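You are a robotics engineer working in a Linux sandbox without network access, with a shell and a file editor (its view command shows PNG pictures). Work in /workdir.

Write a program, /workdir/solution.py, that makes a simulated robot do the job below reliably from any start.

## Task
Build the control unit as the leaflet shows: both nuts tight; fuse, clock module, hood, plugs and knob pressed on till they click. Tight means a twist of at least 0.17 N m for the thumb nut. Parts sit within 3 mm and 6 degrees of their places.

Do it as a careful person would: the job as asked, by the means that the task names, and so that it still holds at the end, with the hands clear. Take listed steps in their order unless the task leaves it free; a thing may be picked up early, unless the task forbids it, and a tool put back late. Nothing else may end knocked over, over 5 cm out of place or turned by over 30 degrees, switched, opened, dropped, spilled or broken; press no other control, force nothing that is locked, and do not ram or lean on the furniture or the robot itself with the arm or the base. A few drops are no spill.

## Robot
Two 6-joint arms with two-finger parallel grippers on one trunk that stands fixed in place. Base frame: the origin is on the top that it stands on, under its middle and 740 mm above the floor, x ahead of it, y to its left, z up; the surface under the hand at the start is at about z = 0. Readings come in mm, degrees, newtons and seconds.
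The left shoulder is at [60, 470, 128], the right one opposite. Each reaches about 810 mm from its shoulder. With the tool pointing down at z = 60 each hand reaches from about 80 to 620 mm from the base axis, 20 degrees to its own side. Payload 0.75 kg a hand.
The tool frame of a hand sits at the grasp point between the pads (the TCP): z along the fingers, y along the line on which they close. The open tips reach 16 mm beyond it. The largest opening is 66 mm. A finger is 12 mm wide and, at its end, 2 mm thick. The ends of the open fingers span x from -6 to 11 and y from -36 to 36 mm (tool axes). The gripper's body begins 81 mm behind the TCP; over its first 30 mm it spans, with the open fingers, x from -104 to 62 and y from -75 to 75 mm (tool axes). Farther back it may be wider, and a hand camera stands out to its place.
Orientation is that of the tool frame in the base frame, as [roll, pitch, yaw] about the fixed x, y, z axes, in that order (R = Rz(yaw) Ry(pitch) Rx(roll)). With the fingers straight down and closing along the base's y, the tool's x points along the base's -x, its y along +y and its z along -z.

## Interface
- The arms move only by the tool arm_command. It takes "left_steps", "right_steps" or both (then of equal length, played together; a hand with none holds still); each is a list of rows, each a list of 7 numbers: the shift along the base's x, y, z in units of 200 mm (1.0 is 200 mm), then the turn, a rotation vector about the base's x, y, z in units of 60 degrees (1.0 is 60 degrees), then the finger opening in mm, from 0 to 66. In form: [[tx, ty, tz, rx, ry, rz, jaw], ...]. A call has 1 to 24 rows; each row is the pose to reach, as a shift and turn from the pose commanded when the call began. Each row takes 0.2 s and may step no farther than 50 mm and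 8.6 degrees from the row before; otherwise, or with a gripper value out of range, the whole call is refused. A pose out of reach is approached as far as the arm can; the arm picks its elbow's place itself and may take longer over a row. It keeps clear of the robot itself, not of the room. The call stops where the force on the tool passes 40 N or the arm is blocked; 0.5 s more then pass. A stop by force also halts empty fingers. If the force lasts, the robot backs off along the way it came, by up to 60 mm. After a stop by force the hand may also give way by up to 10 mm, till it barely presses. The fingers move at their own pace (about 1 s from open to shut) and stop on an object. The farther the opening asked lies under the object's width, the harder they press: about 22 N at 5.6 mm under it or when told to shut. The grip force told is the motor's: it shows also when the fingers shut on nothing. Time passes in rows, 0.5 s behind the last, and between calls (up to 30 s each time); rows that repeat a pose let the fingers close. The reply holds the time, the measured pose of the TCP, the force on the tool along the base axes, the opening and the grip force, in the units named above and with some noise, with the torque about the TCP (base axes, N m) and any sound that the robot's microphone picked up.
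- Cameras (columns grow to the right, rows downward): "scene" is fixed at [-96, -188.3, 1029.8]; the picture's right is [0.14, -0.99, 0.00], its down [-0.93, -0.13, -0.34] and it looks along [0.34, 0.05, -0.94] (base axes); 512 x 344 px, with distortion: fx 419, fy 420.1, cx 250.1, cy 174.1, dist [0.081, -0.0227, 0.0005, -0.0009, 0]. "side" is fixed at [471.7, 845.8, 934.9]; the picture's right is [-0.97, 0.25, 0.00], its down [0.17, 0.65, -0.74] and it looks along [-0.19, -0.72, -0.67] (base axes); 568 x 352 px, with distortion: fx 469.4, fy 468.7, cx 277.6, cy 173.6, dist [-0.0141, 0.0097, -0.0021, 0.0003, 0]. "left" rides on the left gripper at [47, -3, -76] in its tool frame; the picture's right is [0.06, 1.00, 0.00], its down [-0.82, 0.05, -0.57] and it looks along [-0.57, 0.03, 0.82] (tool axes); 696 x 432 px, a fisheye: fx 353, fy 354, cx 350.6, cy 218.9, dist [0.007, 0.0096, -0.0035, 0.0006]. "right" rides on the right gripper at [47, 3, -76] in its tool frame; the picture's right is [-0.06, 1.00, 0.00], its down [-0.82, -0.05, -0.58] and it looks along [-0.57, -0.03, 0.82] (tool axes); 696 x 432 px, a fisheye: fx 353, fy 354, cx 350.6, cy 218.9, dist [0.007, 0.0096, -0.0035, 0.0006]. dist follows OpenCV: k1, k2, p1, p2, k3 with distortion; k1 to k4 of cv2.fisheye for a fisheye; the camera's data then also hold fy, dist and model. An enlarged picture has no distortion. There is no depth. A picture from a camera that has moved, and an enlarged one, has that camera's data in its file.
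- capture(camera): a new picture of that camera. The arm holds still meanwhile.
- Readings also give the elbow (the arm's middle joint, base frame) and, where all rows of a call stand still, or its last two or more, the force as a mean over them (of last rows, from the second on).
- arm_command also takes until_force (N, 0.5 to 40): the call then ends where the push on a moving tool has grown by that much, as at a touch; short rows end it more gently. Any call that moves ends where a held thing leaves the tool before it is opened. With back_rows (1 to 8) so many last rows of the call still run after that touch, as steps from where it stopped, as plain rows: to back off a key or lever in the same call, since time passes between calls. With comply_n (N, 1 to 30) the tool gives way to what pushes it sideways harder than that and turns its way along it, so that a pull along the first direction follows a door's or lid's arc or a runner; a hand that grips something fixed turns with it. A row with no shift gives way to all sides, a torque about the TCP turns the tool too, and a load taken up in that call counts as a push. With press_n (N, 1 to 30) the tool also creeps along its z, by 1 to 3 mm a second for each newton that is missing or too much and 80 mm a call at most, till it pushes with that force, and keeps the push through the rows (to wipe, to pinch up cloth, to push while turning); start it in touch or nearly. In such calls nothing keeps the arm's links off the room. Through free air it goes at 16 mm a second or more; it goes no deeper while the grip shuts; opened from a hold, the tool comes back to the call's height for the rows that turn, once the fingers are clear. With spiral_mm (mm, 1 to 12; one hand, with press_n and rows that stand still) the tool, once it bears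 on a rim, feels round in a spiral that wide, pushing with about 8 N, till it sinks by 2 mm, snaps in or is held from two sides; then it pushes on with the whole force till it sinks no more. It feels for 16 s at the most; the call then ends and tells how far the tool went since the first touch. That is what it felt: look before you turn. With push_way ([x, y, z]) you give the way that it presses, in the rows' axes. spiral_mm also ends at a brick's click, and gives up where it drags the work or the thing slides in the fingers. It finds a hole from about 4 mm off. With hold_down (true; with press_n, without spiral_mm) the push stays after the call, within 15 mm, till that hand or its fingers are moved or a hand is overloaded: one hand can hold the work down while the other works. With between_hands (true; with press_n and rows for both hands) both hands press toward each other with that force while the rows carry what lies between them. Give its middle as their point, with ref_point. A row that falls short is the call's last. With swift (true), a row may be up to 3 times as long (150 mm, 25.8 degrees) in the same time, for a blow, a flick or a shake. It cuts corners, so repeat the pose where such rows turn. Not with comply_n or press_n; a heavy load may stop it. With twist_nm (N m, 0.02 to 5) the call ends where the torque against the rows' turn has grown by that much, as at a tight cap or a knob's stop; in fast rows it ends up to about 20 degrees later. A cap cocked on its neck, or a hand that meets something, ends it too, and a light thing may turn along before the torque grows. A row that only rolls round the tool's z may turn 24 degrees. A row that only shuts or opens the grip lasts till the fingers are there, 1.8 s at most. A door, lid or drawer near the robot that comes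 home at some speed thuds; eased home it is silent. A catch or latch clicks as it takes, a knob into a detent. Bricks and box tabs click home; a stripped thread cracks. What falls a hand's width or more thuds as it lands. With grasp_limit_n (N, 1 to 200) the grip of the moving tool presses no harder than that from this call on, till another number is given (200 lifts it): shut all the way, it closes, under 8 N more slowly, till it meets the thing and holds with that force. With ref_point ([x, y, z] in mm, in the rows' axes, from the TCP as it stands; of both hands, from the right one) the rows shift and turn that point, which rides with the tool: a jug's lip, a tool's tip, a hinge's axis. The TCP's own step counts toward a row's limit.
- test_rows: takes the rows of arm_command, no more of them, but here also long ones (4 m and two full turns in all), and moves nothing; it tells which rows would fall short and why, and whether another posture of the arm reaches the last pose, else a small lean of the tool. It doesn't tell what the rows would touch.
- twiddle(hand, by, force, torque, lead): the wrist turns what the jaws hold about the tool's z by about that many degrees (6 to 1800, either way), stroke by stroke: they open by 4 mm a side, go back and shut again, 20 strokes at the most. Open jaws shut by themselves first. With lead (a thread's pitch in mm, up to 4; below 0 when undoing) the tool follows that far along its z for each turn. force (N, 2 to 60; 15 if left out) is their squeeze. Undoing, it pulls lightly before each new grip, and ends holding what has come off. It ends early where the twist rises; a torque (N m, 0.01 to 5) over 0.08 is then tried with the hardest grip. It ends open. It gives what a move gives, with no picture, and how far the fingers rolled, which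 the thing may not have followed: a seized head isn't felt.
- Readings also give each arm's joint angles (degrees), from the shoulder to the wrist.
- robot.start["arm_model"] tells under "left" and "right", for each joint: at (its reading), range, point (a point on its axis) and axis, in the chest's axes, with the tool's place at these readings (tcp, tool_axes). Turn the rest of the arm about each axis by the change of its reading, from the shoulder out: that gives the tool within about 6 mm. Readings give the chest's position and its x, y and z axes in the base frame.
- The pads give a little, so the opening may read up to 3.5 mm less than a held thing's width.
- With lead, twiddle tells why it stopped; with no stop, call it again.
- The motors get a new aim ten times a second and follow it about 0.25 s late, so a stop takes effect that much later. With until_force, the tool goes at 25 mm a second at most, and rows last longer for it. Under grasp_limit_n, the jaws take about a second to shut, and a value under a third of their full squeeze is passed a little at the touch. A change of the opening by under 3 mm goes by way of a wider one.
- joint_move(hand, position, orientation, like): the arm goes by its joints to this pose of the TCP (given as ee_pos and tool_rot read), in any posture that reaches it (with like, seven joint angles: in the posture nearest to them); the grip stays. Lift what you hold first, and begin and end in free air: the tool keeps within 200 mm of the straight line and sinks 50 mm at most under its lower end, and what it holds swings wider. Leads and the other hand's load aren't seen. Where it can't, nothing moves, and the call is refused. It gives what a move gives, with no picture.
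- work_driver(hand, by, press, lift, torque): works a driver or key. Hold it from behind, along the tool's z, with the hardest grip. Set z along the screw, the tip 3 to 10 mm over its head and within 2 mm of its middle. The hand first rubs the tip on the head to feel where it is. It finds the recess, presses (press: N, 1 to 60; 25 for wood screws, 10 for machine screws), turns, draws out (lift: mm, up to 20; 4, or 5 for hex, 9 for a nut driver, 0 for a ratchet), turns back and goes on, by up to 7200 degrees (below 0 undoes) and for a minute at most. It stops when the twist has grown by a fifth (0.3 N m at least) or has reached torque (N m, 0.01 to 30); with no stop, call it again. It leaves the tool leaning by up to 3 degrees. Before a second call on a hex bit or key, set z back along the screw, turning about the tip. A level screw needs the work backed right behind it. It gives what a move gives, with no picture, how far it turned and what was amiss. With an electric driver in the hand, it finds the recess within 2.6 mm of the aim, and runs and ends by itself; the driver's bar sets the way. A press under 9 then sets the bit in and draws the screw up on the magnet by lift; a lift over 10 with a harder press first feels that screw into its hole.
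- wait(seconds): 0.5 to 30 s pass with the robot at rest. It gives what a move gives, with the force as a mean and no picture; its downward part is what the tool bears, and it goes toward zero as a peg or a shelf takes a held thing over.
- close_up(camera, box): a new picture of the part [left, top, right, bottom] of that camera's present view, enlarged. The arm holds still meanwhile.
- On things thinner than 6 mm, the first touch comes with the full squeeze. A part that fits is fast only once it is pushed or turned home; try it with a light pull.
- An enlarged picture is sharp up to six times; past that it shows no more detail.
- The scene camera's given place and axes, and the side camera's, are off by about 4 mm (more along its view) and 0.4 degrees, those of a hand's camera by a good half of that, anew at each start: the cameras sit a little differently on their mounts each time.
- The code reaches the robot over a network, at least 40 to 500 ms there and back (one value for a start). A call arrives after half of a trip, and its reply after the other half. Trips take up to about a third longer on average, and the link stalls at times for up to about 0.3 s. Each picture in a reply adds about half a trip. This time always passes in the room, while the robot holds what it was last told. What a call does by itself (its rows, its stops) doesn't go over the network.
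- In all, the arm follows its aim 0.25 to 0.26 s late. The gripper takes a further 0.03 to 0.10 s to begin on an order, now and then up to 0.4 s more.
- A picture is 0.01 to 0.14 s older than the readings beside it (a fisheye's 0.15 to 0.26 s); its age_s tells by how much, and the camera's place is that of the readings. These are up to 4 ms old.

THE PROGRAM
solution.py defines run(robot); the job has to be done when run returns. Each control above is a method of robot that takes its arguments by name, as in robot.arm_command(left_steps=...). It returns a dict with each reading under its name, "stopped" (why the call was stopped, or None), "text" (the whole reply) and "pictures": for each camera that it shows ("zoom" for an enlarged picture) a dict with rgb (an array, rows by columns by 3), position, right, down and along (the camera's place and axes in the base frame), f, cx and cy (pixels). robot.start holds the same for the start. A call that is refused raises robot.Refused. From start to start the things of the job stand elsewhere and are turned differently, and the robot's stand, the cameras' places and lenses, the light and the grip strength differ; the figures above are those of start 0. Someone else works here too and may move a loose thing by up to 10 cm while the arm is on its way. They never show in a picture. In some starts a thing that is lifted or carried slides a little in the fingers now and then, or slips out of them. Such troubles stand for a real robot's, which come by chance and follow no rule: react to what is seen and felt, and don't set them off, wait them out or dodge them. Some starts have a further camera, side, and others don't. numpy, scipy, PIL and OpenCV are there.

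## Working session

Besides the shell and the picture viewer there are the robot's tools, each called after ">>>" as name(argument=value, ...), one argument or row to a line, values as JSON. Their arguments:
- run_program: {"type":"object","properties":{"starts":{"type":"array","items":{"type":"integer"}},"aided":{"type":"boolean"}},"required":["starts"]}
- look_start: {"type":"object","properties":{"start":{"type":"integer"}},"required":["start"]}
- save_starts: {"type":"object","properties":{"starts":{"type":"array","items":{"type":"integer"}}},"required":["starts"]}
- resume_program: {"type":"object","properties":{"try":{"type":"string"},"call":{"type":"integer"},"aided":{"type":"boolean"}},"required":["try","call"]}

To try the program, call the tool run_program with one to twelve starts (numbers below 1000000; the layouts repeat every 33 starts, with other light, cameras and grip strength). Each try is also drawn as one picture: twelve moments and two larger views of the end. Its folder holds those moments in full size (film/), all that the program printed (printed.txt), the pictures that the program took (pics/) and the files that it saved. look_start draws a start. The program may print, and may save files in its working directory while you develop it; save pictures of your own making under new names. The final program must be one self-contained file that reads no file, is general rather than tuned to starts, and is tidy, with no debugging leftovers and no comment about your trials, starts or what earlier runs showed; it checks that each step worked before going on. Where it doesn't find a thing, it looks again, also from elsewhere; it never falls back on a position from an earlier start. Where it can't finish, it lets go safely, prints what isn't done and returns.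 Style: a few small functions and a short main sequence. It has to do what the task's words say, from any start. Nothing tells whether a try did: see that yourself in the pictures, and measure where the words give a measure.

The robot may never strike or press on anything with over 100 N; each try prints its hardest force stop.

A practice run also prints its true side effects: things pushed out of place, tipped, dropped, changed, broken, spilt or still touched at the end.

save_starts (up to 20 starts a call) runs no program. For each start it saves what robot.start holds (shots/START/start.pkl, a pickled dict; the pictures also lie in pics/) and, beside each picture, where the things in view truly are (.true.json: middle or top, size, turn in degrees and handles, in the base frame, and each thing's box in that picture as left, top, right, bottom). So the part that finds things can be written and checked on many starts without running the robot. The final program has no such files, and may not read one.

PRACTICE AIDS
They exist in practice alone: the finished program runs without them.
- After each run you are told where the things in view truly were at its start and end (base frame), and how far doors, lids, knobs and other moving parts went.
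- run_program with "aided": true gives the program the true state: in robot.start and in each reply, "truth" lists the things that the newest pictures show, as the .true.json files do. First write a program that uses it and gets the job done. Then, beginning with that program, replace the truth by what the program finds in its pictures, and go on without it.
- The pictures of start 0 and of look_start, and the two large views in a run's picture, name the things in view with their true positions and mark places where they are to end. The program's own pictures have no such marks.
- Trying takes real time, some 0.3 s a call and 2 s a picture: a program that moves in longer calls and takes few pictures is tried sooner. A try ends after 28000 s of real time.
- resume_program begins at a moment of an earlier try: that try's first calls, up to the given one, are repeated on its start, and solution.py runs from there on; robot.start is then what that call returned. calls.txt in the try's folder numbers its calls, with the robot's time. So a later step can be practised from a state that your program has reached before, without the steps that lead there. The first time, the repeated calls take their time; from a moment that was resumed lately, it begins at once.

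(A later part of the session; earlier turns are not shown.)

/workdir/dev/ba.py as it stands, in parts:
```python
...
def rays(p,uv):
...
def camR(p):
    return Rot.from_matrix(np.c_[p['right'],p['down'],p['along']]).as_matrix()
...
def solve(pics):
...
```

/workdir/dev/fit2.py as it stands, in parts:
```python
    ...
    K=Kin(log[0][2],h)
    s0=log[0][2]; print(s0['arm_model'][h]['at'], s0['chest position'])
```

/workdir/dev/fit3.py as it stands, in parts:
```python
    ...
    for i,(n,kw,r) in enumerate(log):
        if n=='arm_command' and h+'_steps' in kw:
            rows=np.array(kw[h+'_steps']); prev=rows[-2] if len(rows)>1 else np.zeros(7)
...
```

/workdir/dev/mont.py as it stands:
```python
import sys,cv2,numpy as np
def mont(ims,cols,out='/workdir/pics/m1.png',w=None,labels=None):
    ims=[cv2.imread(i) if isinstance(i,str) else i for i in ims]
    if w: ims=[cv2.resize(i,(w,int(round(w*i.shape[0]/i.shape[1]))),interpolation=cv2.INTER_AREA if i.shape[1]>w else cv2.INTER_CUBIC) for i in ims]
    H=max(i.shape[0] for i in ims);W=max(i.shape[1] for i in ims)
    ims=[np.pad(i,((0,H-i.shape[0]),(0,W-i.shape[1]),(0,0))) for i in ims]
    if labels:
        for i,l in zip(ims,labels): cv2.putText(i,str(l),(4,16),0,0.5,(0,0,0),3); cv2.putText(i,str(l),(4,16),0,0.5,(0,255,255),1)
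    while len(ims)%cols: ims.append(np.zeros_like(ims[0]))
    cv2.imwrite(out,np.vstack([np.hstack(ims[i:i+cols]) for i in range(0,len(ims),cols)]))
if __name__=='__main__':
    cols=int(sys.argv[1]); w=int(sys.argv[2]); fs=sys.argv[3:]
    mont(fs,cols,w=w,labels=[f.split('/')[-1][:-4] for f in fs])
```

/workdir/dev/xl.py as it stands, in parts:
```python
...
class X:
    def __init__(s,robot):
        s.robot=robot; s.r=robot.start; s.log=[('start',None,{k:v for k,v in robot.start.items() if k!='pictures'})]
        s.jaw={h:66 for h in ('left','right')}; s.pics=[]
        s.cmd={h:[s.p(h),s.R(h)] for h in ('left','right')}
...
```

```bash
mkdir -p /workdir/src; cd /workdir; cat > src/a_geometry.py <<'EOF'
"""Builds the control unit shown on the leaflet.

Lengths are in mm and angles in degrees. A pose is a 4 x 4 matrix in the base frame.
"""
import itertools
from dataclasses import dataclass, field

import cv2
import numpy as np
from scipy.spatial.transform import Rotation

# ---------------------------------------------------------------- geometry

X, Y, Z = np.eye(3)
DOWN = np.diag([-1.0, 1.0, -1.0, 1.0])


def unit(v):
    return v / np.maximum(np.linalg.norm(v, axis=-1, keepdims=True), 1e-9)


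def shift(*offset):
    pose = np.eye(4)
    pose[:3, 3] = offset
    return pose


def turn(rotvec):
    pose = np.eye(4)
    pose[:3, :3] = cv2.Rodrigues(np.radians(rotvec))[0]
    return pose


def rotvec(pose):
    return Rotation.from_matrix(pose[:3, :3]).as_rotvec(degrees=True)


def inverse(pose):
    return np.linalg.inv(pose)


def apply(pose, points):
    return np.asarray(points) @ pose[:3, :3].T + pose[:3, 3]


def nudged(pose, step):
    """The pose shifted by step[:3] and turned about its own origin by step[3:], in base axes."""
    moved = turn(step[3:]) @ pose
    moved[:3, 3] = pose[:3, 3] + step[:3]
    return moved


def gap(start, end):
    """The step that takes one pose to the other."""
    return np.r_[end[:3, 3] - start[:3, 3], rotvec(end @ start.T * np.pad(np.ones((3, 3)), (0, 1)) - np.pad(np.outer(end[:3, 3], start[:3, 3]), (0, 1)))]


def raised(pose, height):
    return shift(0, 0, height) @ pose


def angle(a, b):
    return np.degrees(np.arccos(np.clip(unit(a) @ unit(b), -1, 1)))


def wrap(degrees):
    return (degrees + 180) % 360 - 180


# ---------------------------------------------------------------- kinematics

JOINT_RANGE = np.array([[-175, 175], [-104, 70], [2, 178], [-175, 175], [-105, 126], [-175, 175]])
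UPPER_ARM, FOREARM, HAND = np.array([60.0, 0, 300]), 300.0, 199.7


def forward(shoulder, q):
    """The tool's pose at the joint angles q."""
    return (shift(*shoulder) @ turn(Z * q[0]) @ turn(Y * q[1]) @ shift(*UPPER_ARM) @ turn(Y * q[2])
            @ shift(0, 0, FOREARM) @ turn(Z * q[3]) @ turn(Y * q[4]) @ turn(Z * q[5]) @ shift(0, 0, HAND))


def joints(shoulder, pose):
    """The joint angles (elbow up) that give the pose, or that come nearest to it."""
    wrist = pose[:3, 3] - HAND * pose[:3, 2] - shoulder
    upper, span = np.linalg.norm(UPPER_ARM), np.linalg.norm(wrist)
    bend = np.arccos(np.clip((span ** 2 - upper ** 2 - FOREARM ** 2) / (2 * upper * FOREARM), -1, 1))
    lean = np.arctan2(np.hypot(*wrist[:2]), wrist[2]) - np.arctan2(FOREARM * np.sin(bend), upper + FOREARM * np.cos(bend))
    crank = np.arctan2(UPPER_ARM[0], UPPER_ARM[2])
    q = np.degrees([np.arctan2(wrist[1], wrist[0]), lean - crank, bend + crank])
    r = (turn(Z * q[0]) @ turn(Y * (q[1] + q[2]))).T @ pose
    return np.r_[q, np.degrees([np.arctan2(r[1, 2], r[0, 2]), np.arccos(np.clip(r[2, 2], -1, 1)), np.arctan2(r[2, 1], -r[2, 0])])]
EOF
python3 - <<'EOF'
import re
s=open('/workdir/src/a_geometry.py').read()
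s=re.sub(r"    return np.r_\[end\[:3, 3\] - start.*\n","    return np.r_[end[:3, 3] - start[:3, 3], rotvec(end[:3, :3] @ start[:3, :3].T)]\n",s)
open('/workdir/src/a_geometry.py','w').write(s)
EOF
cat > dev/t_cal.py <<'EOF'
import sys,pickle,time; sys.path[:0]=['/workdir/dev','/workdir/src']
from a_geometry import *
from ba import rays,camR
np.set_printoptions(precision=2,suppress=True,linewidth=200)
SH=np.array([60,-470,128.])
def reading(r,h): return shift(*r[h+'_ee_pos'])@turn(Rotation.from_euler('xyz',r[h+'_tool_rot'],degrees=True).as_rotvec(degrees=True))
def prep(pics):
    med=np.max([cv2.cvtColor(p['rgb'],cv2.COLOR_RGB2GRAY) for p in pics],0)
    mask=cv2.erode((cv2.GaussianBlur(med,(0,0),1.5)>85).astype(np.uint8),np.ones((9,9)))
    sift=cv2.SIFT_create(contrastThreshold=0.02,enable_precise_upscale=True); F=[]
    for p in pics:
        k,d=sift.detectAndCompute(cv2.cvtColor(p['rgb'],cv2.COLOR_RGB2GRAY),mask)
        keep=[i for i,q in enumerate(k) if q.size<12]
        F.append((rays(p,[k[i].pt for i in keep]),unit(np.sqrt(d[keep]))))
    return F
def cal(Q,M,F,idx):
    I=[];J=[];A=[];B=[]
    for i,j in itertools.combinations(range(len(idx)),2):
        (ra,da),(rb,db)=F[idx[i]],F[idx[j]]
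        s=da@db.T; best=s.argmax(1); top=np.partition(s,-2,axis=1)[:,-2:]
        ok=((1-top[:,1])<0.5*(1-top[:,0]))&(s.argmax(0)[best]==np.arange(len(s)))
        I+=[i]*ok.sum();J+=[j]*ok.sum();A.append(ra[ok]);B.append(rb[best[ok]])
    I=np.array(I);J=np.array(J);A=np.vstack(A);B=np.vstack(B)
    def cams(x,idx): return np.array([forward(SH,Q[i]+x[:6])@shift(*x[6:9])@M@turn(x[9:]) for i in idx])
    def res(x):
        T=cams(x,idx); a=np.einsum('nij,nj->ni',T[I,:3,:3],A); b=np.einsum('nij,nj->ni',T[J,:3,:3],B); t=T[I,:3,3]-T[J,:3,3]
        return 353*np.sum(np.cross(a,b)*t,1)/np.sqrt((np.cross(a,t)**2).sum(1)+(np.cross(b,t)**2).sum(1))
    sig=np.array([.4,.4,.4,3,3,3,2,2,2,.25,.25,.25]); x=np.zeros(12)
    for it in range(14):
        sc=max(0.3,20*0.65**it); r=res(x); Jm=np.array([(res(x+d*1e-3)-r)/1e-3 for d in np.eye(12)]).T
        w=1/(1+(r/sc)**2)**2/(2*sc)**2
        x-=np.linalg.solve(Jm.T@(Jm*w[:,None])+np.diag(sig**-2.),Jm.T@(w*r)+x/sig**2)
    return x,cams(x,range(len(Q))),(abs(r)<0.6).sum(),len(r)
for run in ('1','3','8','12'):
    log,pics=pickle.load(open(f'/workdir/runs/004_start{run}/log.pkl','rb')); h='right'
    t=time.time(); F=prep(pics); print('sift',time.time()-t,np.mean([len(f[0]) for f in F]))
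    T=[reading(p['r'],h) for p in pics]
    print('ik check',np.abs([joints(SH,t)-np.array(p['r'][h+'_joint angles'])[[0,1,3,4,5,6]] for t,p in zip(T,pics)]).max(0))
    M=shift(47,2.8,-75.8); M[:3,:3]=Rotation.from_matrix([t[:3,:3].T@camR(p) for t,p in zip(T,pics)]).mean().as_matrix(); print(rotvec(M).round(3).tolist())
    for t,p in zip(T,pics): t[:3,:3]=camR(p)@M[:3,:3].T
    Q=[joints(SH,t) for t in T]
    t=time.time(); x0,C0,n,m=cal(Q,M,F,list(range(36))); print(run,'all',x0,n,m,time.time()-t)
    for k in range(4):
        t=time.time(); x,C,n,m=cal(Q,M,F,list(range(9*k,9*k+9))); g=np.array([gap(a,b) for a,b in zip(C0,C)]); print('   ',x,n,m,'mean',g.mean(0),'sd',g.std(0),round(time.time()-t,1))
EOF
time python3 dev/t_cal.py
```

```text
sift 6.590926647186279 778.7222222222222
ik check [0.09 0.17 0.19 0.11 0.13 0.15]
[-26.803, -28.496, 90.252]
1 all [-0.    0.4   0.29  1.43  0.2   0.93 -1.79  0.08 -3.03  0.02 -0.03 -0.02] 25014 34465 13.327503681182861
    [-0.    0.32  0.23  1.47  0.29  0.86 -1.39 -0.22 -3.3  -0.01 -0.06 -0.03] 1756 2307 mean [-0.2  -0.48  1.15  0.07 -0.04  0.06] sd [0.33 0.17 0.14 0.03 0.02 0.01] 1.7
    [-0.    0.39  0.37  1.43  0.16  0.95 -1.55  0.07 -3.05 -0.01 -0.04 -0.02] 1059 1540 mean [-0.19 -0.2  -0.27 -0.01 -0.   -0.02] sd [0.13 0.11 0.07 0.02 0.01 0.01] 1.6
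    [-0.    0.44  0.04  1.42  0.42  0.9  -1.76 -0.15 -2.56  0.   -0.03 -0.01] 1213 1688 mean [ 0.26 -0.05  0.63  0.01 -0.01  0.02] sd [0.16 0.2  0.06 0.01 0.01 0.03] 1.6
    [ 0.    0.58  0.    1.45  0.46  0.93 -1.59 -0.04 -3.68 -0.05  0.02  0.02] 2404 3173 mean [ 0.47  0.33  1.1  -0.02  0.12 -0.01] sd [0.21 0.17 0.21 0.03 0.06 0.04] 1.9
sift 6.659150123596191 974.0
ik check [0.1  0.19 0.25 0.12 0.14 0.15]
[-26.827, -28.564, 90.222]
3 all [-0.    0.5  -0.02  2.8  -1.24 -6.56 -1.5   1.92  0.69  0.28  0.1  -0.01] 36018 48577 17.061798095703125
    [-0.    0.39  0.15  2.82 -1.38 -6.58 -1.57  1.58  0.63  0.3   0.13  0.01] 2568 3340 mean [-0.06 -0.32 -0.22  0.06 -0.01  0.01] sd [0.16 0.22 0.13 0.03 0.02 0.02] 1.8
    [-0.    0.56 -0.15  2.81 -1.13 -6.6  -1.41  1.85  0.03  0.24  0.1  -0.02] 1389 1979 mean [0.21 0.1  0.92 0.   0.03 0.04] sd [0.13 0.13 0.07 0.02 0.02 0.01] 1.8
    [-0.    0.7  -0.14  2.77 -1.19 -6.58 -1.25  1.79  0.71  0.22  0.11 -0.01] 2126 2796 mean [ 0.54  0.22 -0.61 -0.07  0.06  0.02] sd [0.19 0.11 0.23 0.02 0.04 0.01] 1.9
    [ 0.    0.52  0.02  2.78 -1.28 -6.55 -1.46  1.94  0.84  0.23  0.12 -0.  ] 3159 4064 mean [-0.02 -0.02 -0.49  0.    0.   -0.02] sd [0.04 0.04 0.03 0.01 0.03 0.01] 2.3
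sift 6.125500440597534 882.8611111111111
ik check [0.07 0.15 0.23 0.09 0.14 0.14]
[-26.86, -28.509, 90.187]
8 all [ 0.    0.35 -0.11 -3.03  0.28 -2.   -0.82  0.47  4.02 -0.19 -0.07 -0.07] 32750 44253 16.449280738830566
    [-0.    0.28  0.02 -3.05  0.14 -2.07 -0.56  0.34  4.46 -0.17 -0.04 -0.05] 2605 3275 mean [-0.15 -0.48 -0.63  0.05 -0.03  0.06] sd [0.26 0.14 0.12 0.03 0.02 0.02] 2.1
    [ 0.    0.18 -0.19 -3.01  0.42 -2.03 -0.6   0.84  4.11 -0.24 -0.1  -0.1 ] 1367 1921 mean [-0.78 -0.37  1.39  0.1  -0.11  0.03] sd [0.16 0.3  0.23 0.04 0.03 0.02] 1.8
    [ 0.    0.38 -0.15 -3.03  0.32 -1.95 -0.42  0.18  4.19 -0.27 -0.07 -0.07] 1695 2256 mean [ 0.04 -0.3  -0.05  0.03 -0.02 -0.05] sd [0.29 0.13 0.1  0.03 0.05 0.01] 1.8
    [ 0.    0.35 -0.15 -3.06  0.32 -1.99 -0.58 -0.06  3.95 -0.23 -0.03 -0.03] 2668 3555 mean [ 0.24 -0.41  0.35  0.02 -0.01 -0.03] sd [0.3  0.25 0.08 0.02 0.04 0.01] 2.2
sift 5.803908109664917 933.6944444444445
ik check [0.1  0.19 0.24 0.09 0.17 0.12]
[-26.859, -28.536, 90.255]
12 all [ 0.   -0.1  -0.33 -0.75  1.01  1.6   1.46  1.56 -0.8  -0.04  0.01 -0.  ] 33042 46098 17.198434352874756
    [ 0.   -0.13 -0.32 -0.72  1.11  1.59  1.3   1.1  -0.84 -0.08  0.07  0.04] 2412 3276 mean [ 0.07 -0.27  0.24  0.03  0.1  -0.01] sd [0.17 0.3  0.08 0.04 0.04 0.02] 1.9
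    [-0.   -0.   -0.38 -0.73  1.07  1.61  1.53  1.28 -1.05 -0.03  0.04  0.02] 1315 1930 mean [ 0.29  0.07  0.   -0.04  0.12 -0.02] sd [0.13 0.15 0.11 0.03 0.01 0.01] 1.6
    [ 0.   -0.06 -0.29 -0.79  0.98  1.61  1.42  1.57 -1.44 -0.03  0.02  0.  ] 1713 2400 mean [ 0.15  0.11  0.22 -0.05  0.02 -0.01] sd [0.12 0.15 0.06 0.01 0.01 0.  ] 1.8
    [-0.   -0.09 -0.31 -0.78  0.93  1.59  1.28  1.52 -0.92 -0.03 -0.01 -0.01] 2728 3706 mean [ 0.26  0.14 -0.08  0.   -0.06  0.02] sd [0.09 0.11 0.08 0.01 0.01 0.01] 2.2
real	2m1.443s
user	2m45.047s
sys	0m5.197s
```

```bash
cd /workdir; cat > src/b_robot.py <<'EOF'


# ---------------------------------------------------------------- cameras

LENS_SIZE = np.array([696, 432])


class View:
    """A hand camera's picture with the pose that it was truly taken from."""

    def __init__(self, picture, pose):
        self.rgb, self.pose = picture['rgb'], pose
        self.focal = np.array([picture['f'], picture.get('fy', picture['f'])])
        self.centre = np.array([picture['cx'], picture['cy']])
        self.dist = picture['dist'] if picture.get('model') == 'fisheye' else None

    def _stretch(self, theta):
        return 1 + sum(k * theta ** (2 * i + 2) for i, k in enumerate(self.dist))

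    def pixels(self, points):
        p = (np.asarray(points) - self.pose[:3, 3]) @ self.pose[:3, :3]
        if self.dist is None:
            return p[..., :2] / np.maximum(p[..., 2:], 1e-3) * self.focal + self.centre
        theta = np.minimum(np.arctan2(np.linalg.norm(p[..., :2], axis=-1, keepdims=True), p[..., 2:]), 1.5)
        return unit(p[..., :2]) * theta * self._stretch(theta) * self.focal + self.centre

    def rays(self, pixels):
        """Directions in the camera's own axes."""
        xy = (np.asarray(pixels, float) - self.centre) / self.focal
        if self.dist is None:
            return unit(np.c_[xy, np.ones(len(xy))])
        theta = radius = np.linalg.norm(xy, axis=-1, keepdims=True)
        for _ in range(6):
            theta = radius / self._stretch(theta)
        return np.c_[unit(xy) * np.sin(theta), np.cos(theta)]


def picture_axes(picture):
    axes = np.eye(4)
    axes[:3, :3] = Rotation.from_matrix(np.c_[picture['right'], picture['down'], picture['along']]).as_matrix()
    return axes


# ---------------------------------------------------------------- arms

class Trouble(Exception):
    """A step did not work."""


class Arm:
    """One arm with its camera. Poses going in and out are true ones, not readings."""

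    def __init__(self, robot, side):
        self.robot, self.side, self.reply = robot, side, robot.start
        self.shoulder = np.array(robot.start['arm_model'][side]['point'][1]) + [0, 0, robot.start['chest position'][2]]
        self.lens = {key: value for key, value in robot.start['pictures'][side].items()}
        self.mount = shift(47, 2.8 if side == 'right' else -2.8, -75.8)
        self.mount[:3, :3] = (self.reading.T @ picture_axes(self.lens))[:3, :3] - 0
        self.errors = np.zeros(12)
        self.jaw = self.read('opening')
        self.aim = self.reading

    def read(self, name):
        return self.reply[f'{self.side}_{name}']

    @property
    def reading(self):
        pose = shift(*self.read('ee_pos'))
        pose[:3, :3] = Rotation.from_euler('xyz', self.read('tool_rot'), degrees=True).as_matrix()
        return pose

    @property
    def pose(self):
        return self.corrected(self.reading, self.errors[:6])

    def corrected(self, pose, offsets):
        return forward(self.shoulder, joints(self.shoulder, pose) + offsets)

    def camera(self, reading, errors):
        return self.corrected(reading, errors[:6]) @ shift(*errors[6:9]) @ self.mount @ turn(errors[9:])

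    def call(self, control, **options):
        self.reply = getattr(self.robot, control)(**options)
        return self.reply

    def play(self, steps, jaw=None, **options):
        """Sends rows of shift and turn, counted from the present aim."""
        self.jaw = self.jaw if jaw is None else float(np.clip(jaw, 0, 66))
        rows = [[*map(float, np.r_[step[:3] / 200, step[3:] / 60]), self.jaw] for step in np.array(steps, float)]
        self.call('arm_command', **{f'{self.side}_steps': rows}, **options)
        self.aim = self.reading if self.reply['stopped'] else nudged(self.aim, np.array(steps[-1], float))
        return self.reply

    def follow(self, route, jaw=None):
        """Runs along route(0..1), given in readings, with a soft start and stop."""
        poses = [route(t) for t in np.linspace(0, 1, 13)]
        hops = np.array([gap(a, b) for a, b in zip(poses, poses[1:])])
        rows = 12 * max(np.linalg.norm(hops[:, :3], axis=1).max() / 46, np.linalg.norm(hops[:, 3:], axis=1).max() / 8)
        pace = np.cumsum([0.5] + [1] * int(rows) + [0.4, 0.1])
        poses = [route(t) for t in pace / pace[-1]]
        for first in range(0, len(poses), 20):
            if self.play([gap(self.aim, pose) for pose in poses[first:first + 20]], jaw)['stopped']:
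                raise Trouble(f'the {self.side} arm was stopped: {self.reply["stopped"]}')

    def swing(self, pose, jaw=None):
        """Goes by the joints."""
        start, end = joints(self.shoulder, self.aim), joints(self.shoulder, pose) - self.errors[:6]
        self.follow(lambda t: forward(self.shoulder, start + t * (end - start)), jaw)

    def slide(self, pose, jaw=None):
        """Goes in a straight line."""
        start = self.aim
        step = gap(start, self.corrected(pose, -self.errors[:6]))
        self.follow(lambda t: nudged(start, t * step), jaw)

    def view(self, picture):
        reading = picture_axes(picture) @ inverse(self.mount)
        reading[:3, 3] = self.reading[:3, 3]
        view = View(picture, self.camera(reading, self.errors))
        view.arm, view.reading, view.jaw = self, reading, self.read('opening')
        return view

    def snapshot(self):
        return self.view(self.robot.capture(camera=self.side)['pictures'][self.side])

    def close_up(self, points, margin=1.2):
        """An enlarged picture that takes in the points."""
        pixels = View(self.lens, self.camera(self.reading, self.errors)).pixels(points)
        middle = (pixels.min(0) + pixels.max(0)) / 2
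        half = np.clip(margin * np.ptp(pixels, axis=0).max() / 2, 60, 260)
        low = np.clip(middle - half, 0, LENS_SIZE - 40)
        box = np.r_[low, np.clip(middle + half, low + 40, LENS_SIZE)]
        return self.view(self.robot.close_up(camera=self.side, box=[int(v) for v in box])['pictures']['zoom'])


def tool_pose(place, heading, pitch=0, roll=0):
    """The tool pointing down, with the camera looking toward the heading; pitch makes it look steeper."""
    return shift(*place) @ turn(Z * heading) @ turn(X * roll) @ turn(Y * pitch) @ DOWN


def reach_margin(arm, pose):
    """How many degrees the joints keep from their ends, and from a stretched elbow, at the pose."""
    q = joints(arm.shoulder, pose) - arm.errors[:6]
    return min(np.min(q - JOINT_RANGE[:, 0]), np.min(JOINT_RANGE[:, 1] - q), q[2] - 24, q[4] - 15)


# ---------------------------------------------------------------- calibration

ERROR_SPREAD = np.array([0.4, 0.4, 0.4, 3, 3, 3, 2, 2, 2.5, 0.25, 0.25, 0.25])


def features(view, mask):
    grey = cv2.cvtColor(view.rgb, cv2.COLOR_RGB2GRAY)
    keys, marks = cv2.SIFT_create(contrastThreshold=0.02, enable_precise_upscale=True).detectAndCompute(grey, mask)
    small = [i for i, key in enumerate(keys) if key.size < 12]
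    return view.rays([keys[i].pt for i in small]), unit(np.sqrt(marks[small]))


def matches(first, second):
    likeness = first[1] @ second[1].T
    best, top = likeness.argmax(1), np.partition(likeness, -2, axis=1)[:, -2:]
    sure = (1 - top[:, 1] < 0.5 * (1 - top[:, 0])) & (likeness.argmax(0)[best] == np.arange(len(best)))
    return first[0][sure], second[0][best[sure]]


def clear_mask(views):
    """The pixels that the black fingers leave free."""
    brightest = np.max([view.rgb.max(2) for view in views], axis=0)
    free = cv2.GaussianBlur(brightest, (0, 0), 1.5) > 0.5 * np.median(brightest[:120])
    return cv2.erode(free.astype(np.uint8), np.ones((7, 7)))


def calibrate(arms, views):
    """Finds the joints' offsets and the cameras' mounts at which the rays to the same features meet."""
    masks = {arm: clear_mask([view for view in views if view.arm is arm]) for arm in arms}
    found = [features(view, masks[view.arm]) for view in views]
    pairs = [(i, j, *matches(found[i], found[j])) for i, j in itertools.combinations(range(len(views)), 2)]
    pairs = [pair for pair in pairs if len(pair[2]) >= 8]

    def cameras(errors):
        return [view.arm.camera(view.reading, errors.reshape(-1, 12)[arms.index(view.arm)]) for view in views]

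    def misses(errors):
        poses = cameras(errors)
        a = np.vstack([rays @ poses[i][:3, :3].T for i, _, rays, _ in pairs])
        b = np.vstack([rays @ poses[j][:3, :3].T for _, j, _, rays in pairs])
        t = np.repeat([poses[i][:3, 3] - poses[j][:3, 3] for i, j, _, _ in pairs], [len(p[2]) for p in pairs], axis=0)
        across = np.cross(a, t)
        return 353 * (across * b).sum(1) / np.sqrt((across ** 2).sum(1) + (np.cross(b, t) ** 2).sum(1))

    spread = np.tile(ERROR_SPREAD, len(arms))
    errors = np.zeros(len(spread))
    for round_ in range(16):
        scale, miss = max(0.3, 25 * 0.67 ** round_), misses(errors)
        if round_ % 3 == 0:
            slope = np.array([(misses(errors + 1e-3 * d) - miss) / 1e-3 for d in np.eye(len(errors))]).T
        weight = 1 / (1 + (miss / scale) ** 2) ** 2 / (2 * scale) ** 2
        errors -= np.linalg.solve(slope.T @ (slope * weight[:, None]) + np.diag(spread ** -2.0),
                                  slope.T @ (weight * miss) + errors / spread ** 2)
    if np.mean(abs(miss) < 1) < 0.3:
        raise Trouble('the pictures do not agree on where the arms are')
    for arm, own in zip(arms, errors.reshape(-1, 12)):
        arm.errors = own
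    for view, pose in zip(views, cameras(errors)):
        view.pose, view.mask = pose, masks[view.arm]
    print('calibration', errors.round(2).reshape(-1, 12), (abs(miss) < 0.6).sum(), len(miss))  #DBG
EOF
sed -i 's|self.mount\[:3, :3\] = (self.reading.T @ picture_axes(self.lens))\[:3, :3\] - 0|self.mount[:3, :3] = (inverse(self.reading) @ picture_axes(self.lens))[:3, :3]|; s|self.lens = {key: value for key, value in robot.start\[.pictures.\]\[side\].items()}|self.lens = robot.start["pictures"][side]|' src/b_robot.py; sed -i "s|robot.start\[\"pictures\"\]|robot.start['pictures']|" src/b_robot.py
cat > dev/S.py <<'EOF'
"""loads all source pieces into one namespace"""
import glob,os
os.environ.setdefault('OPENBLAS_NUM_THREADS','1')
for _f in sorted(glob.glob('/workdir/src/[a-z]_*.py')):
    exec(compile(open(_f).read(),_f,'exec'),globals())
np.set_printoptions(precision=2,suppress=True,linewidth=200)
cv2.setNumThreads(1)
EOF
cat > dev/t_survey.py <<'EOF'
import sys,pickle; sys.path[:0]=['/workdir/dev']
from S import *
class Rb: start=pickle.load(open('/workdir/shots/0/start.pkl','rb'))
arms={s:Arm(Rb,s) for s in ('left','right')}
SURVEY = {
 'right': [((300,-560,230),-20,10,0), ((330,-440,260),20,0,-25), ((200,-330,260),0,22,15), ((380,-300,240),90,30,0), ((330,-130,250),130,30,0),
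           ((210,-150,250),170,30,0),((200,-260,230),60,0,0), ((330,-100,220),0,15,0),((260,-330,270),-80,32,0)],
 'left': [((300,330,250),0,20,0), ((400,200,240),-60,20,0), ((380,130,230),20,10,-20), ((230,90,250),0,20,20), ((260,150,260),-110,30,0),((300,200,250),-170,30,0),((250,200,250),70,32,0), ((320,60,220),-40,0,0)]}
G=np.stack(np.meshgrid(np.arange(20,600,4),np.arange(340,-640,-4),[5],indexing='ij'),-1)[::-1,:,0].astype(float)
cnt=np.zeros(G.shape[:2])
mask=np.ones((432,696),np.uint8); cv2.fillPoly(mask,[np.array([[330,160],[370,160],[696,380],[696,432],[0,432],[0,380]])],0)
for s,L in SURVEY.items():
    a=arms[s]
    for p in L:
        T=tool_pose(*p); print(s,p,joints(a.shoulder,T),reach_margin(a,T).round(0))
        v=View(a.lens,a.camera(T,a.errors)); uv=v.pixels(G); ok=(uv>5).all(-1)&(uv<[690,426]).all(-1)
        u=np.clip(uv.astype(int),0,[695,431]); ok&=mask[u[...,1],u[...,0]]>0
        d=v.pose[:3,3]-G; ok&=unit(d)[...,2]>np.cos(np.radians(42)); cnt+=ok
im=cv2.applyColorMap(np.clip(cnt*36,0,255).astype(np.uint8),cv2.COLORMAP_JET); im=cv2.resize(im,None,fx=4,fy=4,interpolation=0)
for i in range(0,cnt.shape[0],12):
    for j in range(0,cnt.shape[1],12): cv2.putText(im,str(int(cnt[i,j])),(j*4,i*4+10),0,0.4,(255,255,255))
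import json,glob
for f in glob.glob('/workdir/shots/*/pics/*scene.true.json'):
    for t in json.load(open(f))['things']: cv2.circle(im,(int(340-t['centre'][1]),int(596-t['centre'][0])),2,(0,0,0),-1)
cv2.imwrite('/workdir/pics/m1.png',im)
EOF
python3 dev/t_survey.py
```

```text
right ((300, -560, 230), -20, 10, 0) [-20.49 -12.98 104.33  -0.09  98.65  -0.5 ] 27.0
right ((330, -440, 260), 20, 0, -25) [ 24.38 -17.9  106.15 -24.97  93.44   3.24] 33.0
right ((200, -330, 260), 0, 22, 15) [ 23.2  -23.78 111.44  22.59 106.62  24.07] 19.0
right ((380, -300, 240), 90, 30, 0) [ 40.14  11.5   77.92 -23.9  109.33 -54.11] 17.0
right ((330, -130, 250), 130, 30, 0) [ 63.7   21.79  60.79 -28.8  108.13 -72.83] 18.0
right ((210, -150, 250), 170, 30, 0) [ 81.29  -3.54  95.08 -29.99  89.31 -88.11] 37.0
right ((200, -260, 230), 60, 0, 0) [ 56.31 -20.26 110.34   0.    89.92  -3.69] 36.0
right ((330, -100, 220), 0, 15, 0) [ 49.    28.11  52.56  11.92 108.92  51.92] 17.0
right ((260, -330, 270), -80, 32, 0) [  9.31 -26.14 113.14  32.04  92.91  91.  ] 33.0
left ((300, 330, 250), 0, 20, 0) [-24.42  -4.05  92.85  -8.62 109.33 -25.98] 17.0
left ((400, 200, 240), -60, 20, 0) [-41.34  31.51  43.95   7.53 123.34  21.76] 3.0
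left ((380, 130, 230), 20, 10, -20) [-38.79  12.38  76.33 -19.16  79.79 -55.51] 46.0
left ((230, 90, 250), 0, 20, 20) [-61.79  33.39  40.95 -11.57 131.82 -71.07] -6.0
left ((260, 150, 260), -110, 30, 0) [-68.16  17.66  65.19  22.31 118.52  48.87] 7.0
left ((300, 200, 250), -170, 30, 0) [-63.76  -7.46  99.41  29.15  80.26 103.2 ] 46.0
left ((250, 200, 250), 70, 32, 0) [ -37.02  -14.38  107.06  -31.1    78.78 -103.15] 47.0
left ((320, 60, 220), -40, 0, 0) [-57.62  27.09  52.92   0.    99.99 -17.62] 26.0
```

View /workdir/pics/m1.png

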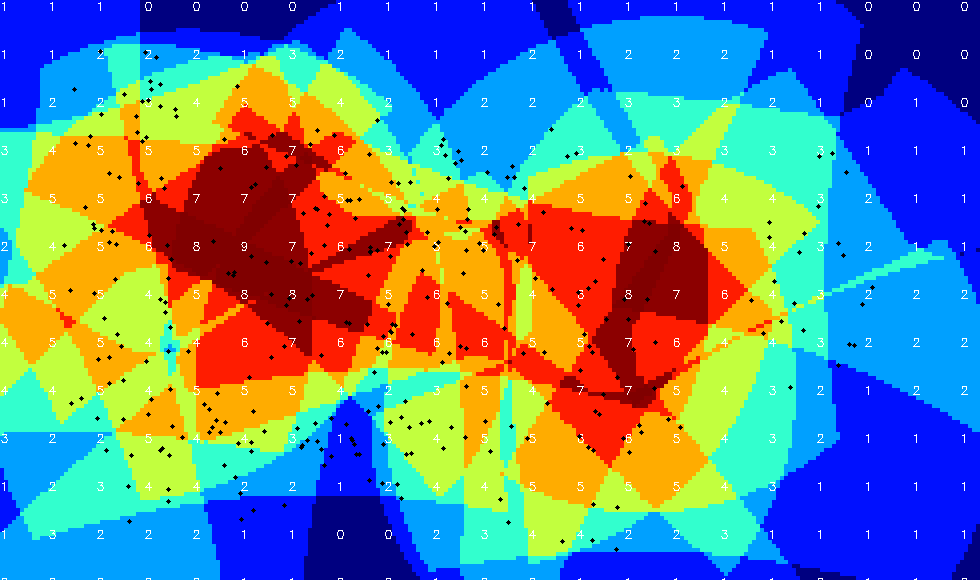

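```bash
cd /workdir; cat > dev/t_ortho.py <<'EOF'
import sys,pickle,json; sys.path[:0]=['/workdir/dev']
from S import *
from mont import mont
ims=[]
G=np.stack(np.meshgrid(np.arange(760,-100,-2.),np.arange(500,-700,-2.),[0],indexing='ij'),-1)[:,:,0]
for i in (0,1,3,5,6,7,9,12,13):
    s=pickle.load(open(f'/workdir/shots/{i}/start.pkl','rb')); p=s['pictures']['scene']
    R=np.c_[p['right'],p['down'],p['along']]; q=(G-p['position'])@R; xy=q[...,:2]/q[...,2:]; r2=(xy**2).sum(-1,keepdims=True)
    uv=xy*(1+p['dist'][0]*r2+p['dist'][1]*r2**2)*[p['f'],p['fy']]+[p['cx'],p['cy']]
    im=cv2.remap(p['rgb'][...,::-1],uv.astype(np.float32),None,cv2.INTER_LINEAR)
    for x in range(0,800,100): cv2.line(im,(0,(760-x)//2),(600,(760-x)//2),(0,255,255) if x in(0,500) else (200,200,200),1)
    for y in range(-600,500,100): cv2.line(im,((500-y)//2,0),((500-y)//2,430),(0,255,255) if y==0 else (200,200,200),1)
    ims.append(im)
mont(ims,3,labels=(0,1,3,5,6,7,9,12,13))
for run in ('1','3','8','12'):
    R,C,P,good,obs,pics,log=pickle.load(open(f'/workdir/runs/004_start{run}/ba.pkl','rb'))
    n=np.bincount(obs[1][obs[3]<0.6],minlength=len(P)); Q=P[(n>=4)&(P[:,0]>450)&(P[:,2]>30)&(abs(P[:,1])<300)]
    print(run,np.percentile(Q,[0,2,50,98,100],axis=0).round(0).tolist(), np.linalg.svd(Q-Q.mean(0))[2][2])
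EOF
python3 dev/t_ortho.py
```

```text
1 [[506.0, -298.0, 30.0], [532.0, -291.0, 33.0], [565.0, -148.0, 92.0], [608.0, 65.0, 168.0], [618.0, 294.0, 188.0]] [ 0.87  0.   -0.49]
3 [[457.0, -292.0, 30.0], [531.0, -285.0, 33.0], [573.0, -154.0, 100.0], [615.0, 76.0, 177.0], [622.0, 279.0, 192.0]] [ 0.86 -0.05 -0.5 ]
8 [[499.0, -299.0, 30.0], [505.0, -288.0, 33.0], [546.0, -167.0, 97.0], [593.0, 86.0, 168.0], [608.0, 298.0, 179.0]] [-0.85 -0.04  0.52]
12 [[494.0, -277.0, 31.0], [510.0, -271.0, 33.0], [547.0, -160.0, 93.0], [589.0, 101.0, 169.0], [594.0, 286.0, 186.0]] [-0.87  0.03  0.5 ]
```

View /workdir/pics/m1.png

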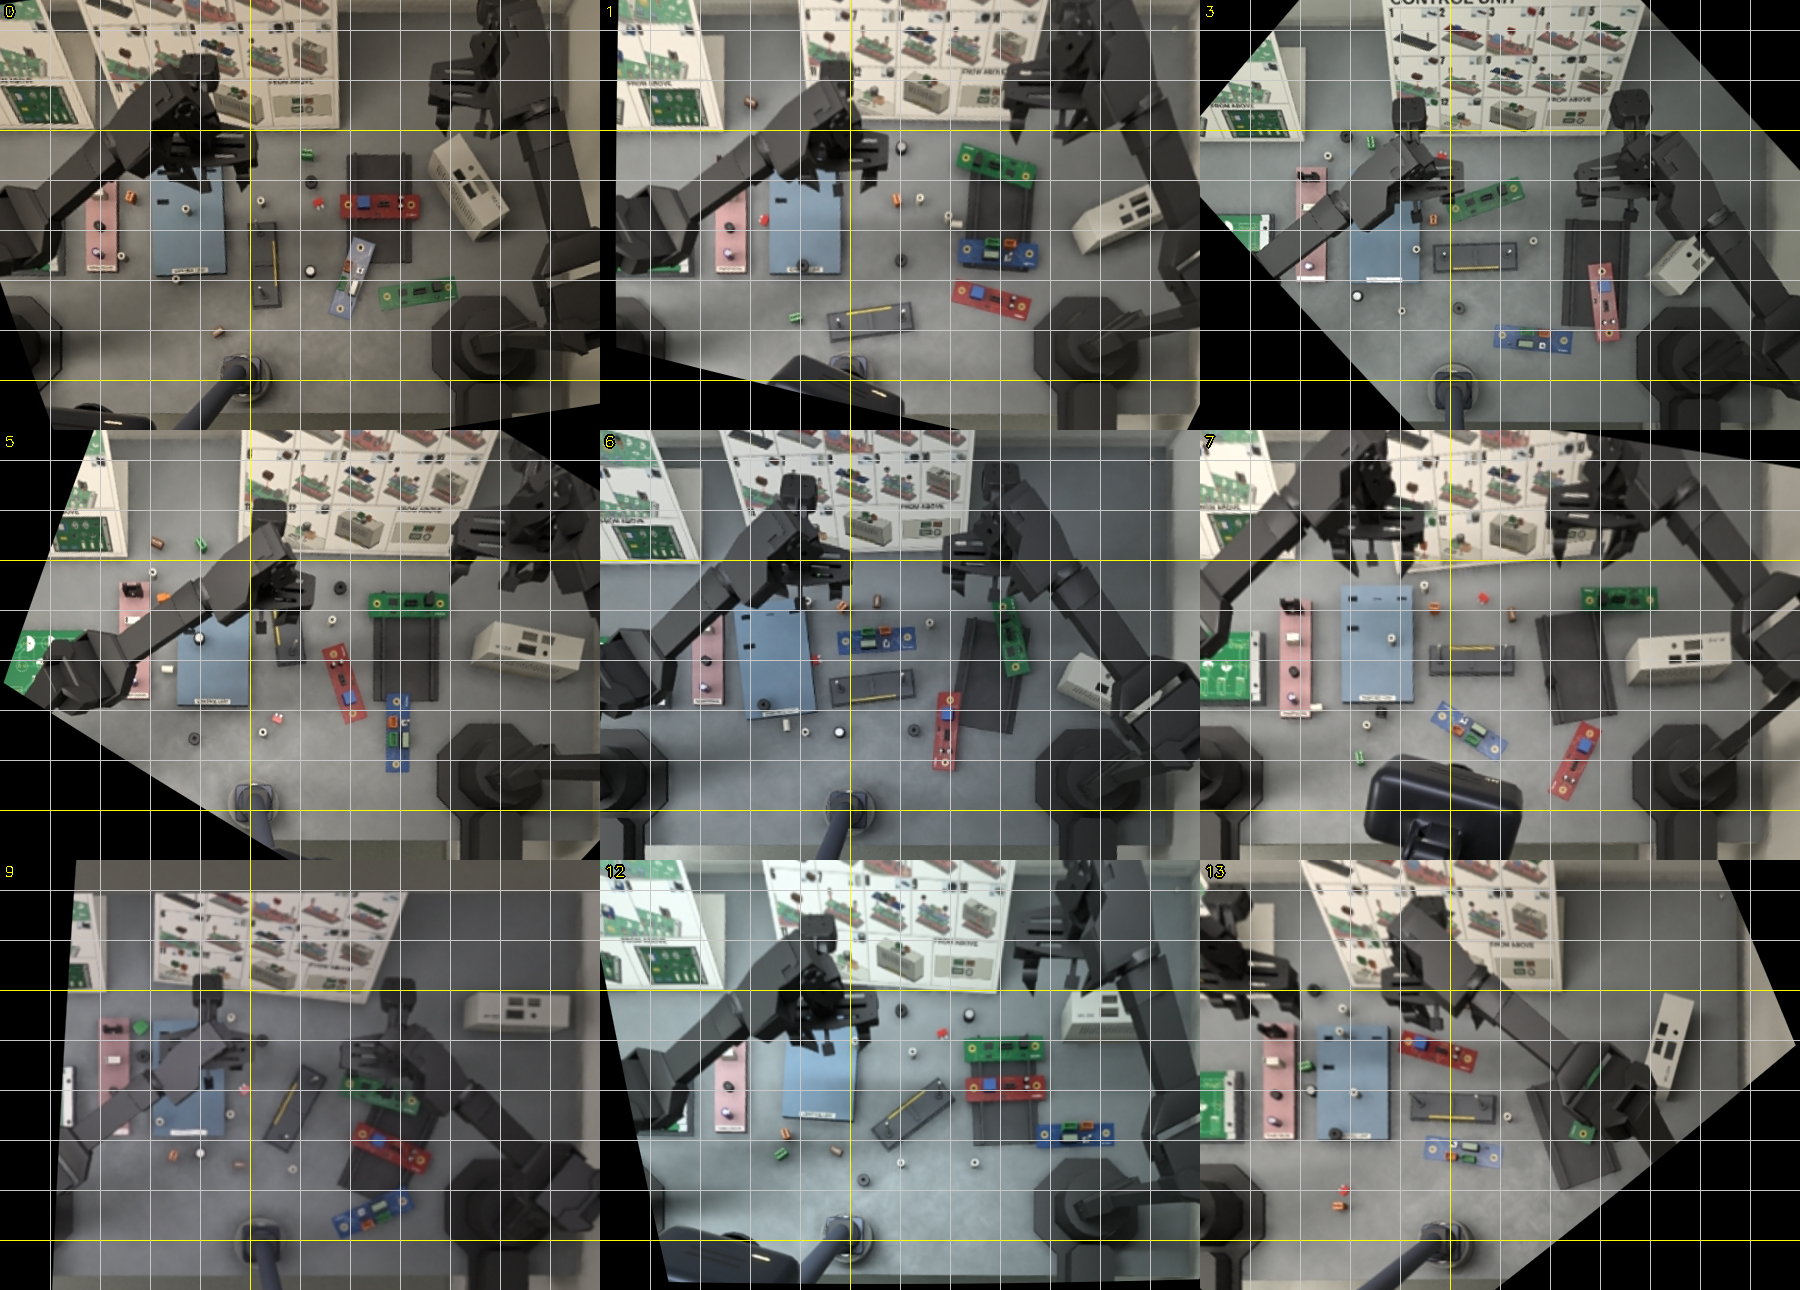

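```bash
cd /workdir; cat > dev/t_survey.py <<'EOF'
import sys,pickle; sys.path[:0]=['/workdir/dev']
from S import *
class Rb: start=pickle.load(open('/workdir/shots/0/start.pkl','rb'))
arms={s:Arm(Rb,s) for s in ('left','right')}
rng=np.random.default_rng(0)
G=np.stack(np.meshgrid(np.arange(50,570,15),np.arange(300,-600,-15),[8],indexing='ij'),-1).reshape(-1,3).astype(float)
G=G[~((G[:,0]>490)&(G[:,1]<90)&(G[:,1]>-300))&(np.hypot(G[:,0]-60,G[:,1]+470)>120)]
W=np.where(G[:,1]>-270,1,0.45)
mask=np.ones((432,696),np.uint8); cv2.fillPoly(mask,[np.array([[325,155],[375,155],[696,330],[696,432],[0,432],[0,330]])],0)
BODY=np.array(list(itertools.product((-104,-20,62),(-75,0,75),(-81,-150))))
def cover(s,T):
    a=arms[s]; v=View(a.lens,a.camera(T,a.errors)); uv=v.pixels(G); ok=(uv>12).all(-1)&(uv<[684,420]).all(-1)
    u=np.clip(uv.astype(int),0,[695,431]); ok&=mask[u[...,1],u[...,0]]>0
    d=v.pose[:3,3]-G; return ok*np.clip((unit(d)[...,2]-np.cos(np.radians(48)))/0.15,0,1)*np.clip(380/np.linalg.norm(d,axis=1),0,1)
C={s:[] for s in arms}
for s in arms:
    while len(C[s])<2500:
        p=((rng.integers(12,48)*10,rng.integers(-55,40)*10,rng.integers(19,27)*10),rng.integers(-18,18)*10,rng.integers(0,8)*5,rng.integers(-2,3)*10)
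        T=tool_pose(*p); B=apply(T,BODY)
        if reach_margin(arms[s],T)<12 or np.hypot(B[:,0],B[:,1]).min()<90 or abs(joints(arms[s].shoulder,T)[5])>130 or np.hypot(*(T[:2,3]-arms[s].shoulder[:2]))<220: continue
        C[s].append((p,cover(s,T),joints(arms[s].shoulder,T),T))
sel=[(s,i) for s in arms for i in range(9)]
M={s:np.array([c[1] for c in C[s]]) for s in arms}
def val(c): return (W*(1-np.exp(-c/1.6))).sum(-1)
for it in range(6):
    for k,(s,i) in enumerate(sel):
        rest=sum(M[t][j] for kk,(t,j) in enumerate(sel) if kk!=k)
        own=np.array([C[t][j][2] for kk,(t,j) in enumerate(sel) if kk!=k and t==s]); Q=np.array([c[2] for c in C[s]])
        div=sum(np.log(np.var(own[:,j])*8/9+(Q[:,j]-own[:,j].mean())**2*8/81+1) for j in (3,4,5))
        sel[k]=(s,int(np.argmax(val(rest+M[s])+6*div)))
cnt=sum(M[s][i] for s,i in sel); print('cover pct',np.percentile(cnt[W==1],[0,1,5,25,50]),np.percentile(cnt[W<1],[0,1,5,25,50]))
for s in arms:
    L=[C[s][i] for t,i in sel if t==s]; home=tool_pose((300,400 if s=='left' else -400,230),0)
    D=np.array([[max(np.linalg.norm(gap(a,b)[:3])/46,np.abs(joints(arms[s].shoulder,a)-joints(arms[s].shoulder,b))[3:].max()/8) for b in [l[3] for l in L]+[home]] for a in [l[3] for l in L]+[home]])
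    best=min(itertools.permutations(range(9)),key=lambda o:D[9,o[0]]+sum(D[a,b] for a,b in zip(o,o[1:]))+D[o[-1],9])
    print(s,[tuple(int(v) for v in (*L[i][0][0],*L[i][0][1:])) for i in best]); print(np.array([L[i][2] for i in best]).round(0))
EOF
time python3 dev/t_survey.py
```

```text
cover pct [1.77 2.5  3.01 4.1  4.82] [0.   0.85 1.65 2.58 3.37]
left [(310, 180, 240, 80, 35, -20), (320, 110, 260, 50, 35, -10), (220, 50, 260, 0, 30, -20), (330, 110, 260, -60, 5, 10), (310, 180, 260, -90, 25, 10), (380, 50, 260, 170, 35, 0), (300, 10, 250, 160, 30, 10), (270, 40, 260, 170, 20, 10), (310, 180, 260, -90, 25, 10)]
[[ -38.  -16.  113.  -28.   52. -100.]
 [ -39.    8.   81.  -35.   83.  -84.]
 [ -54.   17.   68.  -36.   97.  -53.]
 [ -58.   23.   52.   11.  109.    5.]
 [ -60.   15.   68.   22.  113.   34.]
 [ -63.   19.   66.   28.   75.  125.]
 [ -69.   13.   74.   17.   66.  125.]
 [ -69.   11.   73.   12.   78.  119.]
 [ -60.   15.   68.   22.  113.   34.]]
right [(300, -30, 240, -50, 30, -10), (400, -380, 240, -130, 30, 10), (280, -460, 260, -140, 35, 10), (180, -280, 260, 10, 20, 10), (240, -300, 240, 20, 30, 10), (350, -370, 250, 150, 35, 0), (240, -270, 260, -170, 35, 0), (290, -50, 260, -170, 35, -10), (320, -330, 250, 60, 20, 0)]
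[[  49.   32.   47.   32.  104.  109.]
 [   7.  -20.  114.   16.   58.  130.]
 [ -20.  -46.  128.   26.   73.  115.]
 [  41.  -19.  107.   19.  104.   32.]
 [  32.   -5.   99.   16.  113.   12.]
 [  39.  -21.  114.  -34.   76. -105.]
 [  70.  -32.  120.  -31.   75. -117.]
 [  72.    6.   84.  -28.   67. -109.]
 [  34.   -1.   89.   -9.  110.  -28.]]
real	0m57.182s
user	0m46.418s
sys	0m9.156s
```

```bash
cd /workdir; cat > src/c_survey.py <<'EOF'


# ---------------------------------------------------------------- survey

PARKED = {'left': (300, 380, 230, -20, 0, 0), 'right': (300, -380, 230, 20, 0, 0)}
SURVEY = {
    'left': [(310, 220, 240, 80, 35, -20), (320, 110, 260, 50, 35, -10), (220, 60, 250, 0, 30, -20), (340, 110, 240, -50, 5, 10),
             (310, 180, 260, -90, 25, 10), (380, 50, 260, 170, 35, 0), (280, 20, 250, 165, 25, 10), (250, 200, 210, -150, 25, 0),
             (380, 280, 220, -60, 10, 0)],
    'right': [(320, -330, 250, 60, 20, 0), (350, -370, 250, 150, 35, 0), (240, -270, 260, -170, 35, 0), (290, -50, 260, -170, 35, -10),
              (300, -50, 230, -40, 30, -10), (240, -300, 240, 20, 30, 10), (180, -280, 260, 10, 20, -15), (300, -460, 260, -140, 35, 10),
              (400, -380, 240, -120, 30, 10)],
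}


def park(arm):
    arm.swing(tool_pose(PARKED[arm.side][:3], *PARKED[arm.side][3:]))


def survey(arms):
    """Pictures of the whole bench from both hands."""
    views = []
    for arm in arms:
        park(arm)
    for arm in arms:
        for station in SURVEY[arm.side]:
            arm.swing(tool_pose(station[:3], *station[3:]), jaw=0)
            arm.call('wait', seconds=0.5)
            views.append(arm.snapshot())
        park(arm)
    return views
EOF
cat > dev/D.py <<'EOF'
"""dev helpers"""
import pickle,json,glob,time
from S import *
def pack(v,**kw):
    d={k:x for k,x in v.__dict__.items() if k in('pose','focal','centre','dist','reading','jaw','mask')}
    d['png']=cv2.imencode('.png',v.rgb)[1]; d['side']=v.arm.side if hasattr(v,'arm') else None; d.update(kw); return d
def unpack(d):
    v=View.__new__(View); v.__dict__.update(d); v.rgb=cv2.imdecode(d['png'],1); return v
def load(f): return [unpack(d) for d in pickle.load(open(f,'rb'))]
def dump(vs,f): pickle.dump(vs,open(f,'wb'))
def truth_of(start):
    th={}
    for f in sorted(glob.glob(f'/workdir/shots/{start%33}/pics/*.true.json')):
        for t in json.load(open(f))['things']: th[(t['name'],tuple(t['centre']))]=t
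    return list(th.values())
EOF
cat > solution.py <<'EOF'
import sys; sys.path.insert(0,'/workdir/dev')
from D import *
def run(robot):
    arms=[Arm(robot,s) for s in ('left','right')]
    things=robot.start['truth']
    t=time.time(); views=survey(arms); print('survey',time.time()-t,arms[1].reply['clock'])
    t=time.process_time(); calibrate(arms,views); print('cal cpu',time.process_time()-t)
    dump([pack(v) for v in views],'survey.pkl'); out=[]
    for arm in arms:
        for th in things:
            c=np.array(th['centre']); size=np.array(th['size'])
            if (c[1]>20)!=(arm.side=='left'): continue
            if th['name']=='spacer' and th['tilt']==0 and c[2]<20: continue
            big=size.max()>100
            box=c+np.array(list(itertools.product((-1,1),repeat=3)))*size.max()*(0.42 if big else 0.6)*[1,1,0.3 if big else 1]
            for hd,pitch in ((0,15),(100,-15),(-100,-15),(180,-10)):
                az=np.degrees(np.arctan2(*(c-arm.shoulder)[1::-1]))
                T=tool_pose((0,0,0),az+hd*0.9,pitch)
                d=(T@arm.mount)[:3,:3]@unit(np.array([0,-0.38 if big else -0.25,1]))
                T[:3,3]=c-d*(230 if big else 185)-(T@arm.mount)[:3,3]
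                B=apply(T,list(itertools.product((-104,62),(-75,75),(-81,-150))))
                if reach_margin(arm,T)<3 or (B[:,0]-0.57*B[:,2]).max()>460 and c[1]>-380 or np.hypot(B[:,0],B[:,1]).min()<70 or T[2,3]<85: continue
                try:
                    arm.swing(raised(T,30) if T[2,3]<120 else T,66); arm.slide(T); arm.call('wait',seconds=0.5)
                except Trouble as e: print(e); continue
                out.append(pack(arm.close_up(box,1.0),name=th['name'],truth=th))
                if T[2,3]<120: arm.slide(raised(T,30))
        park(arm)
    dump(out,'parts.pkl'); print(len(out))
EOF
```

```text
(no output)
```

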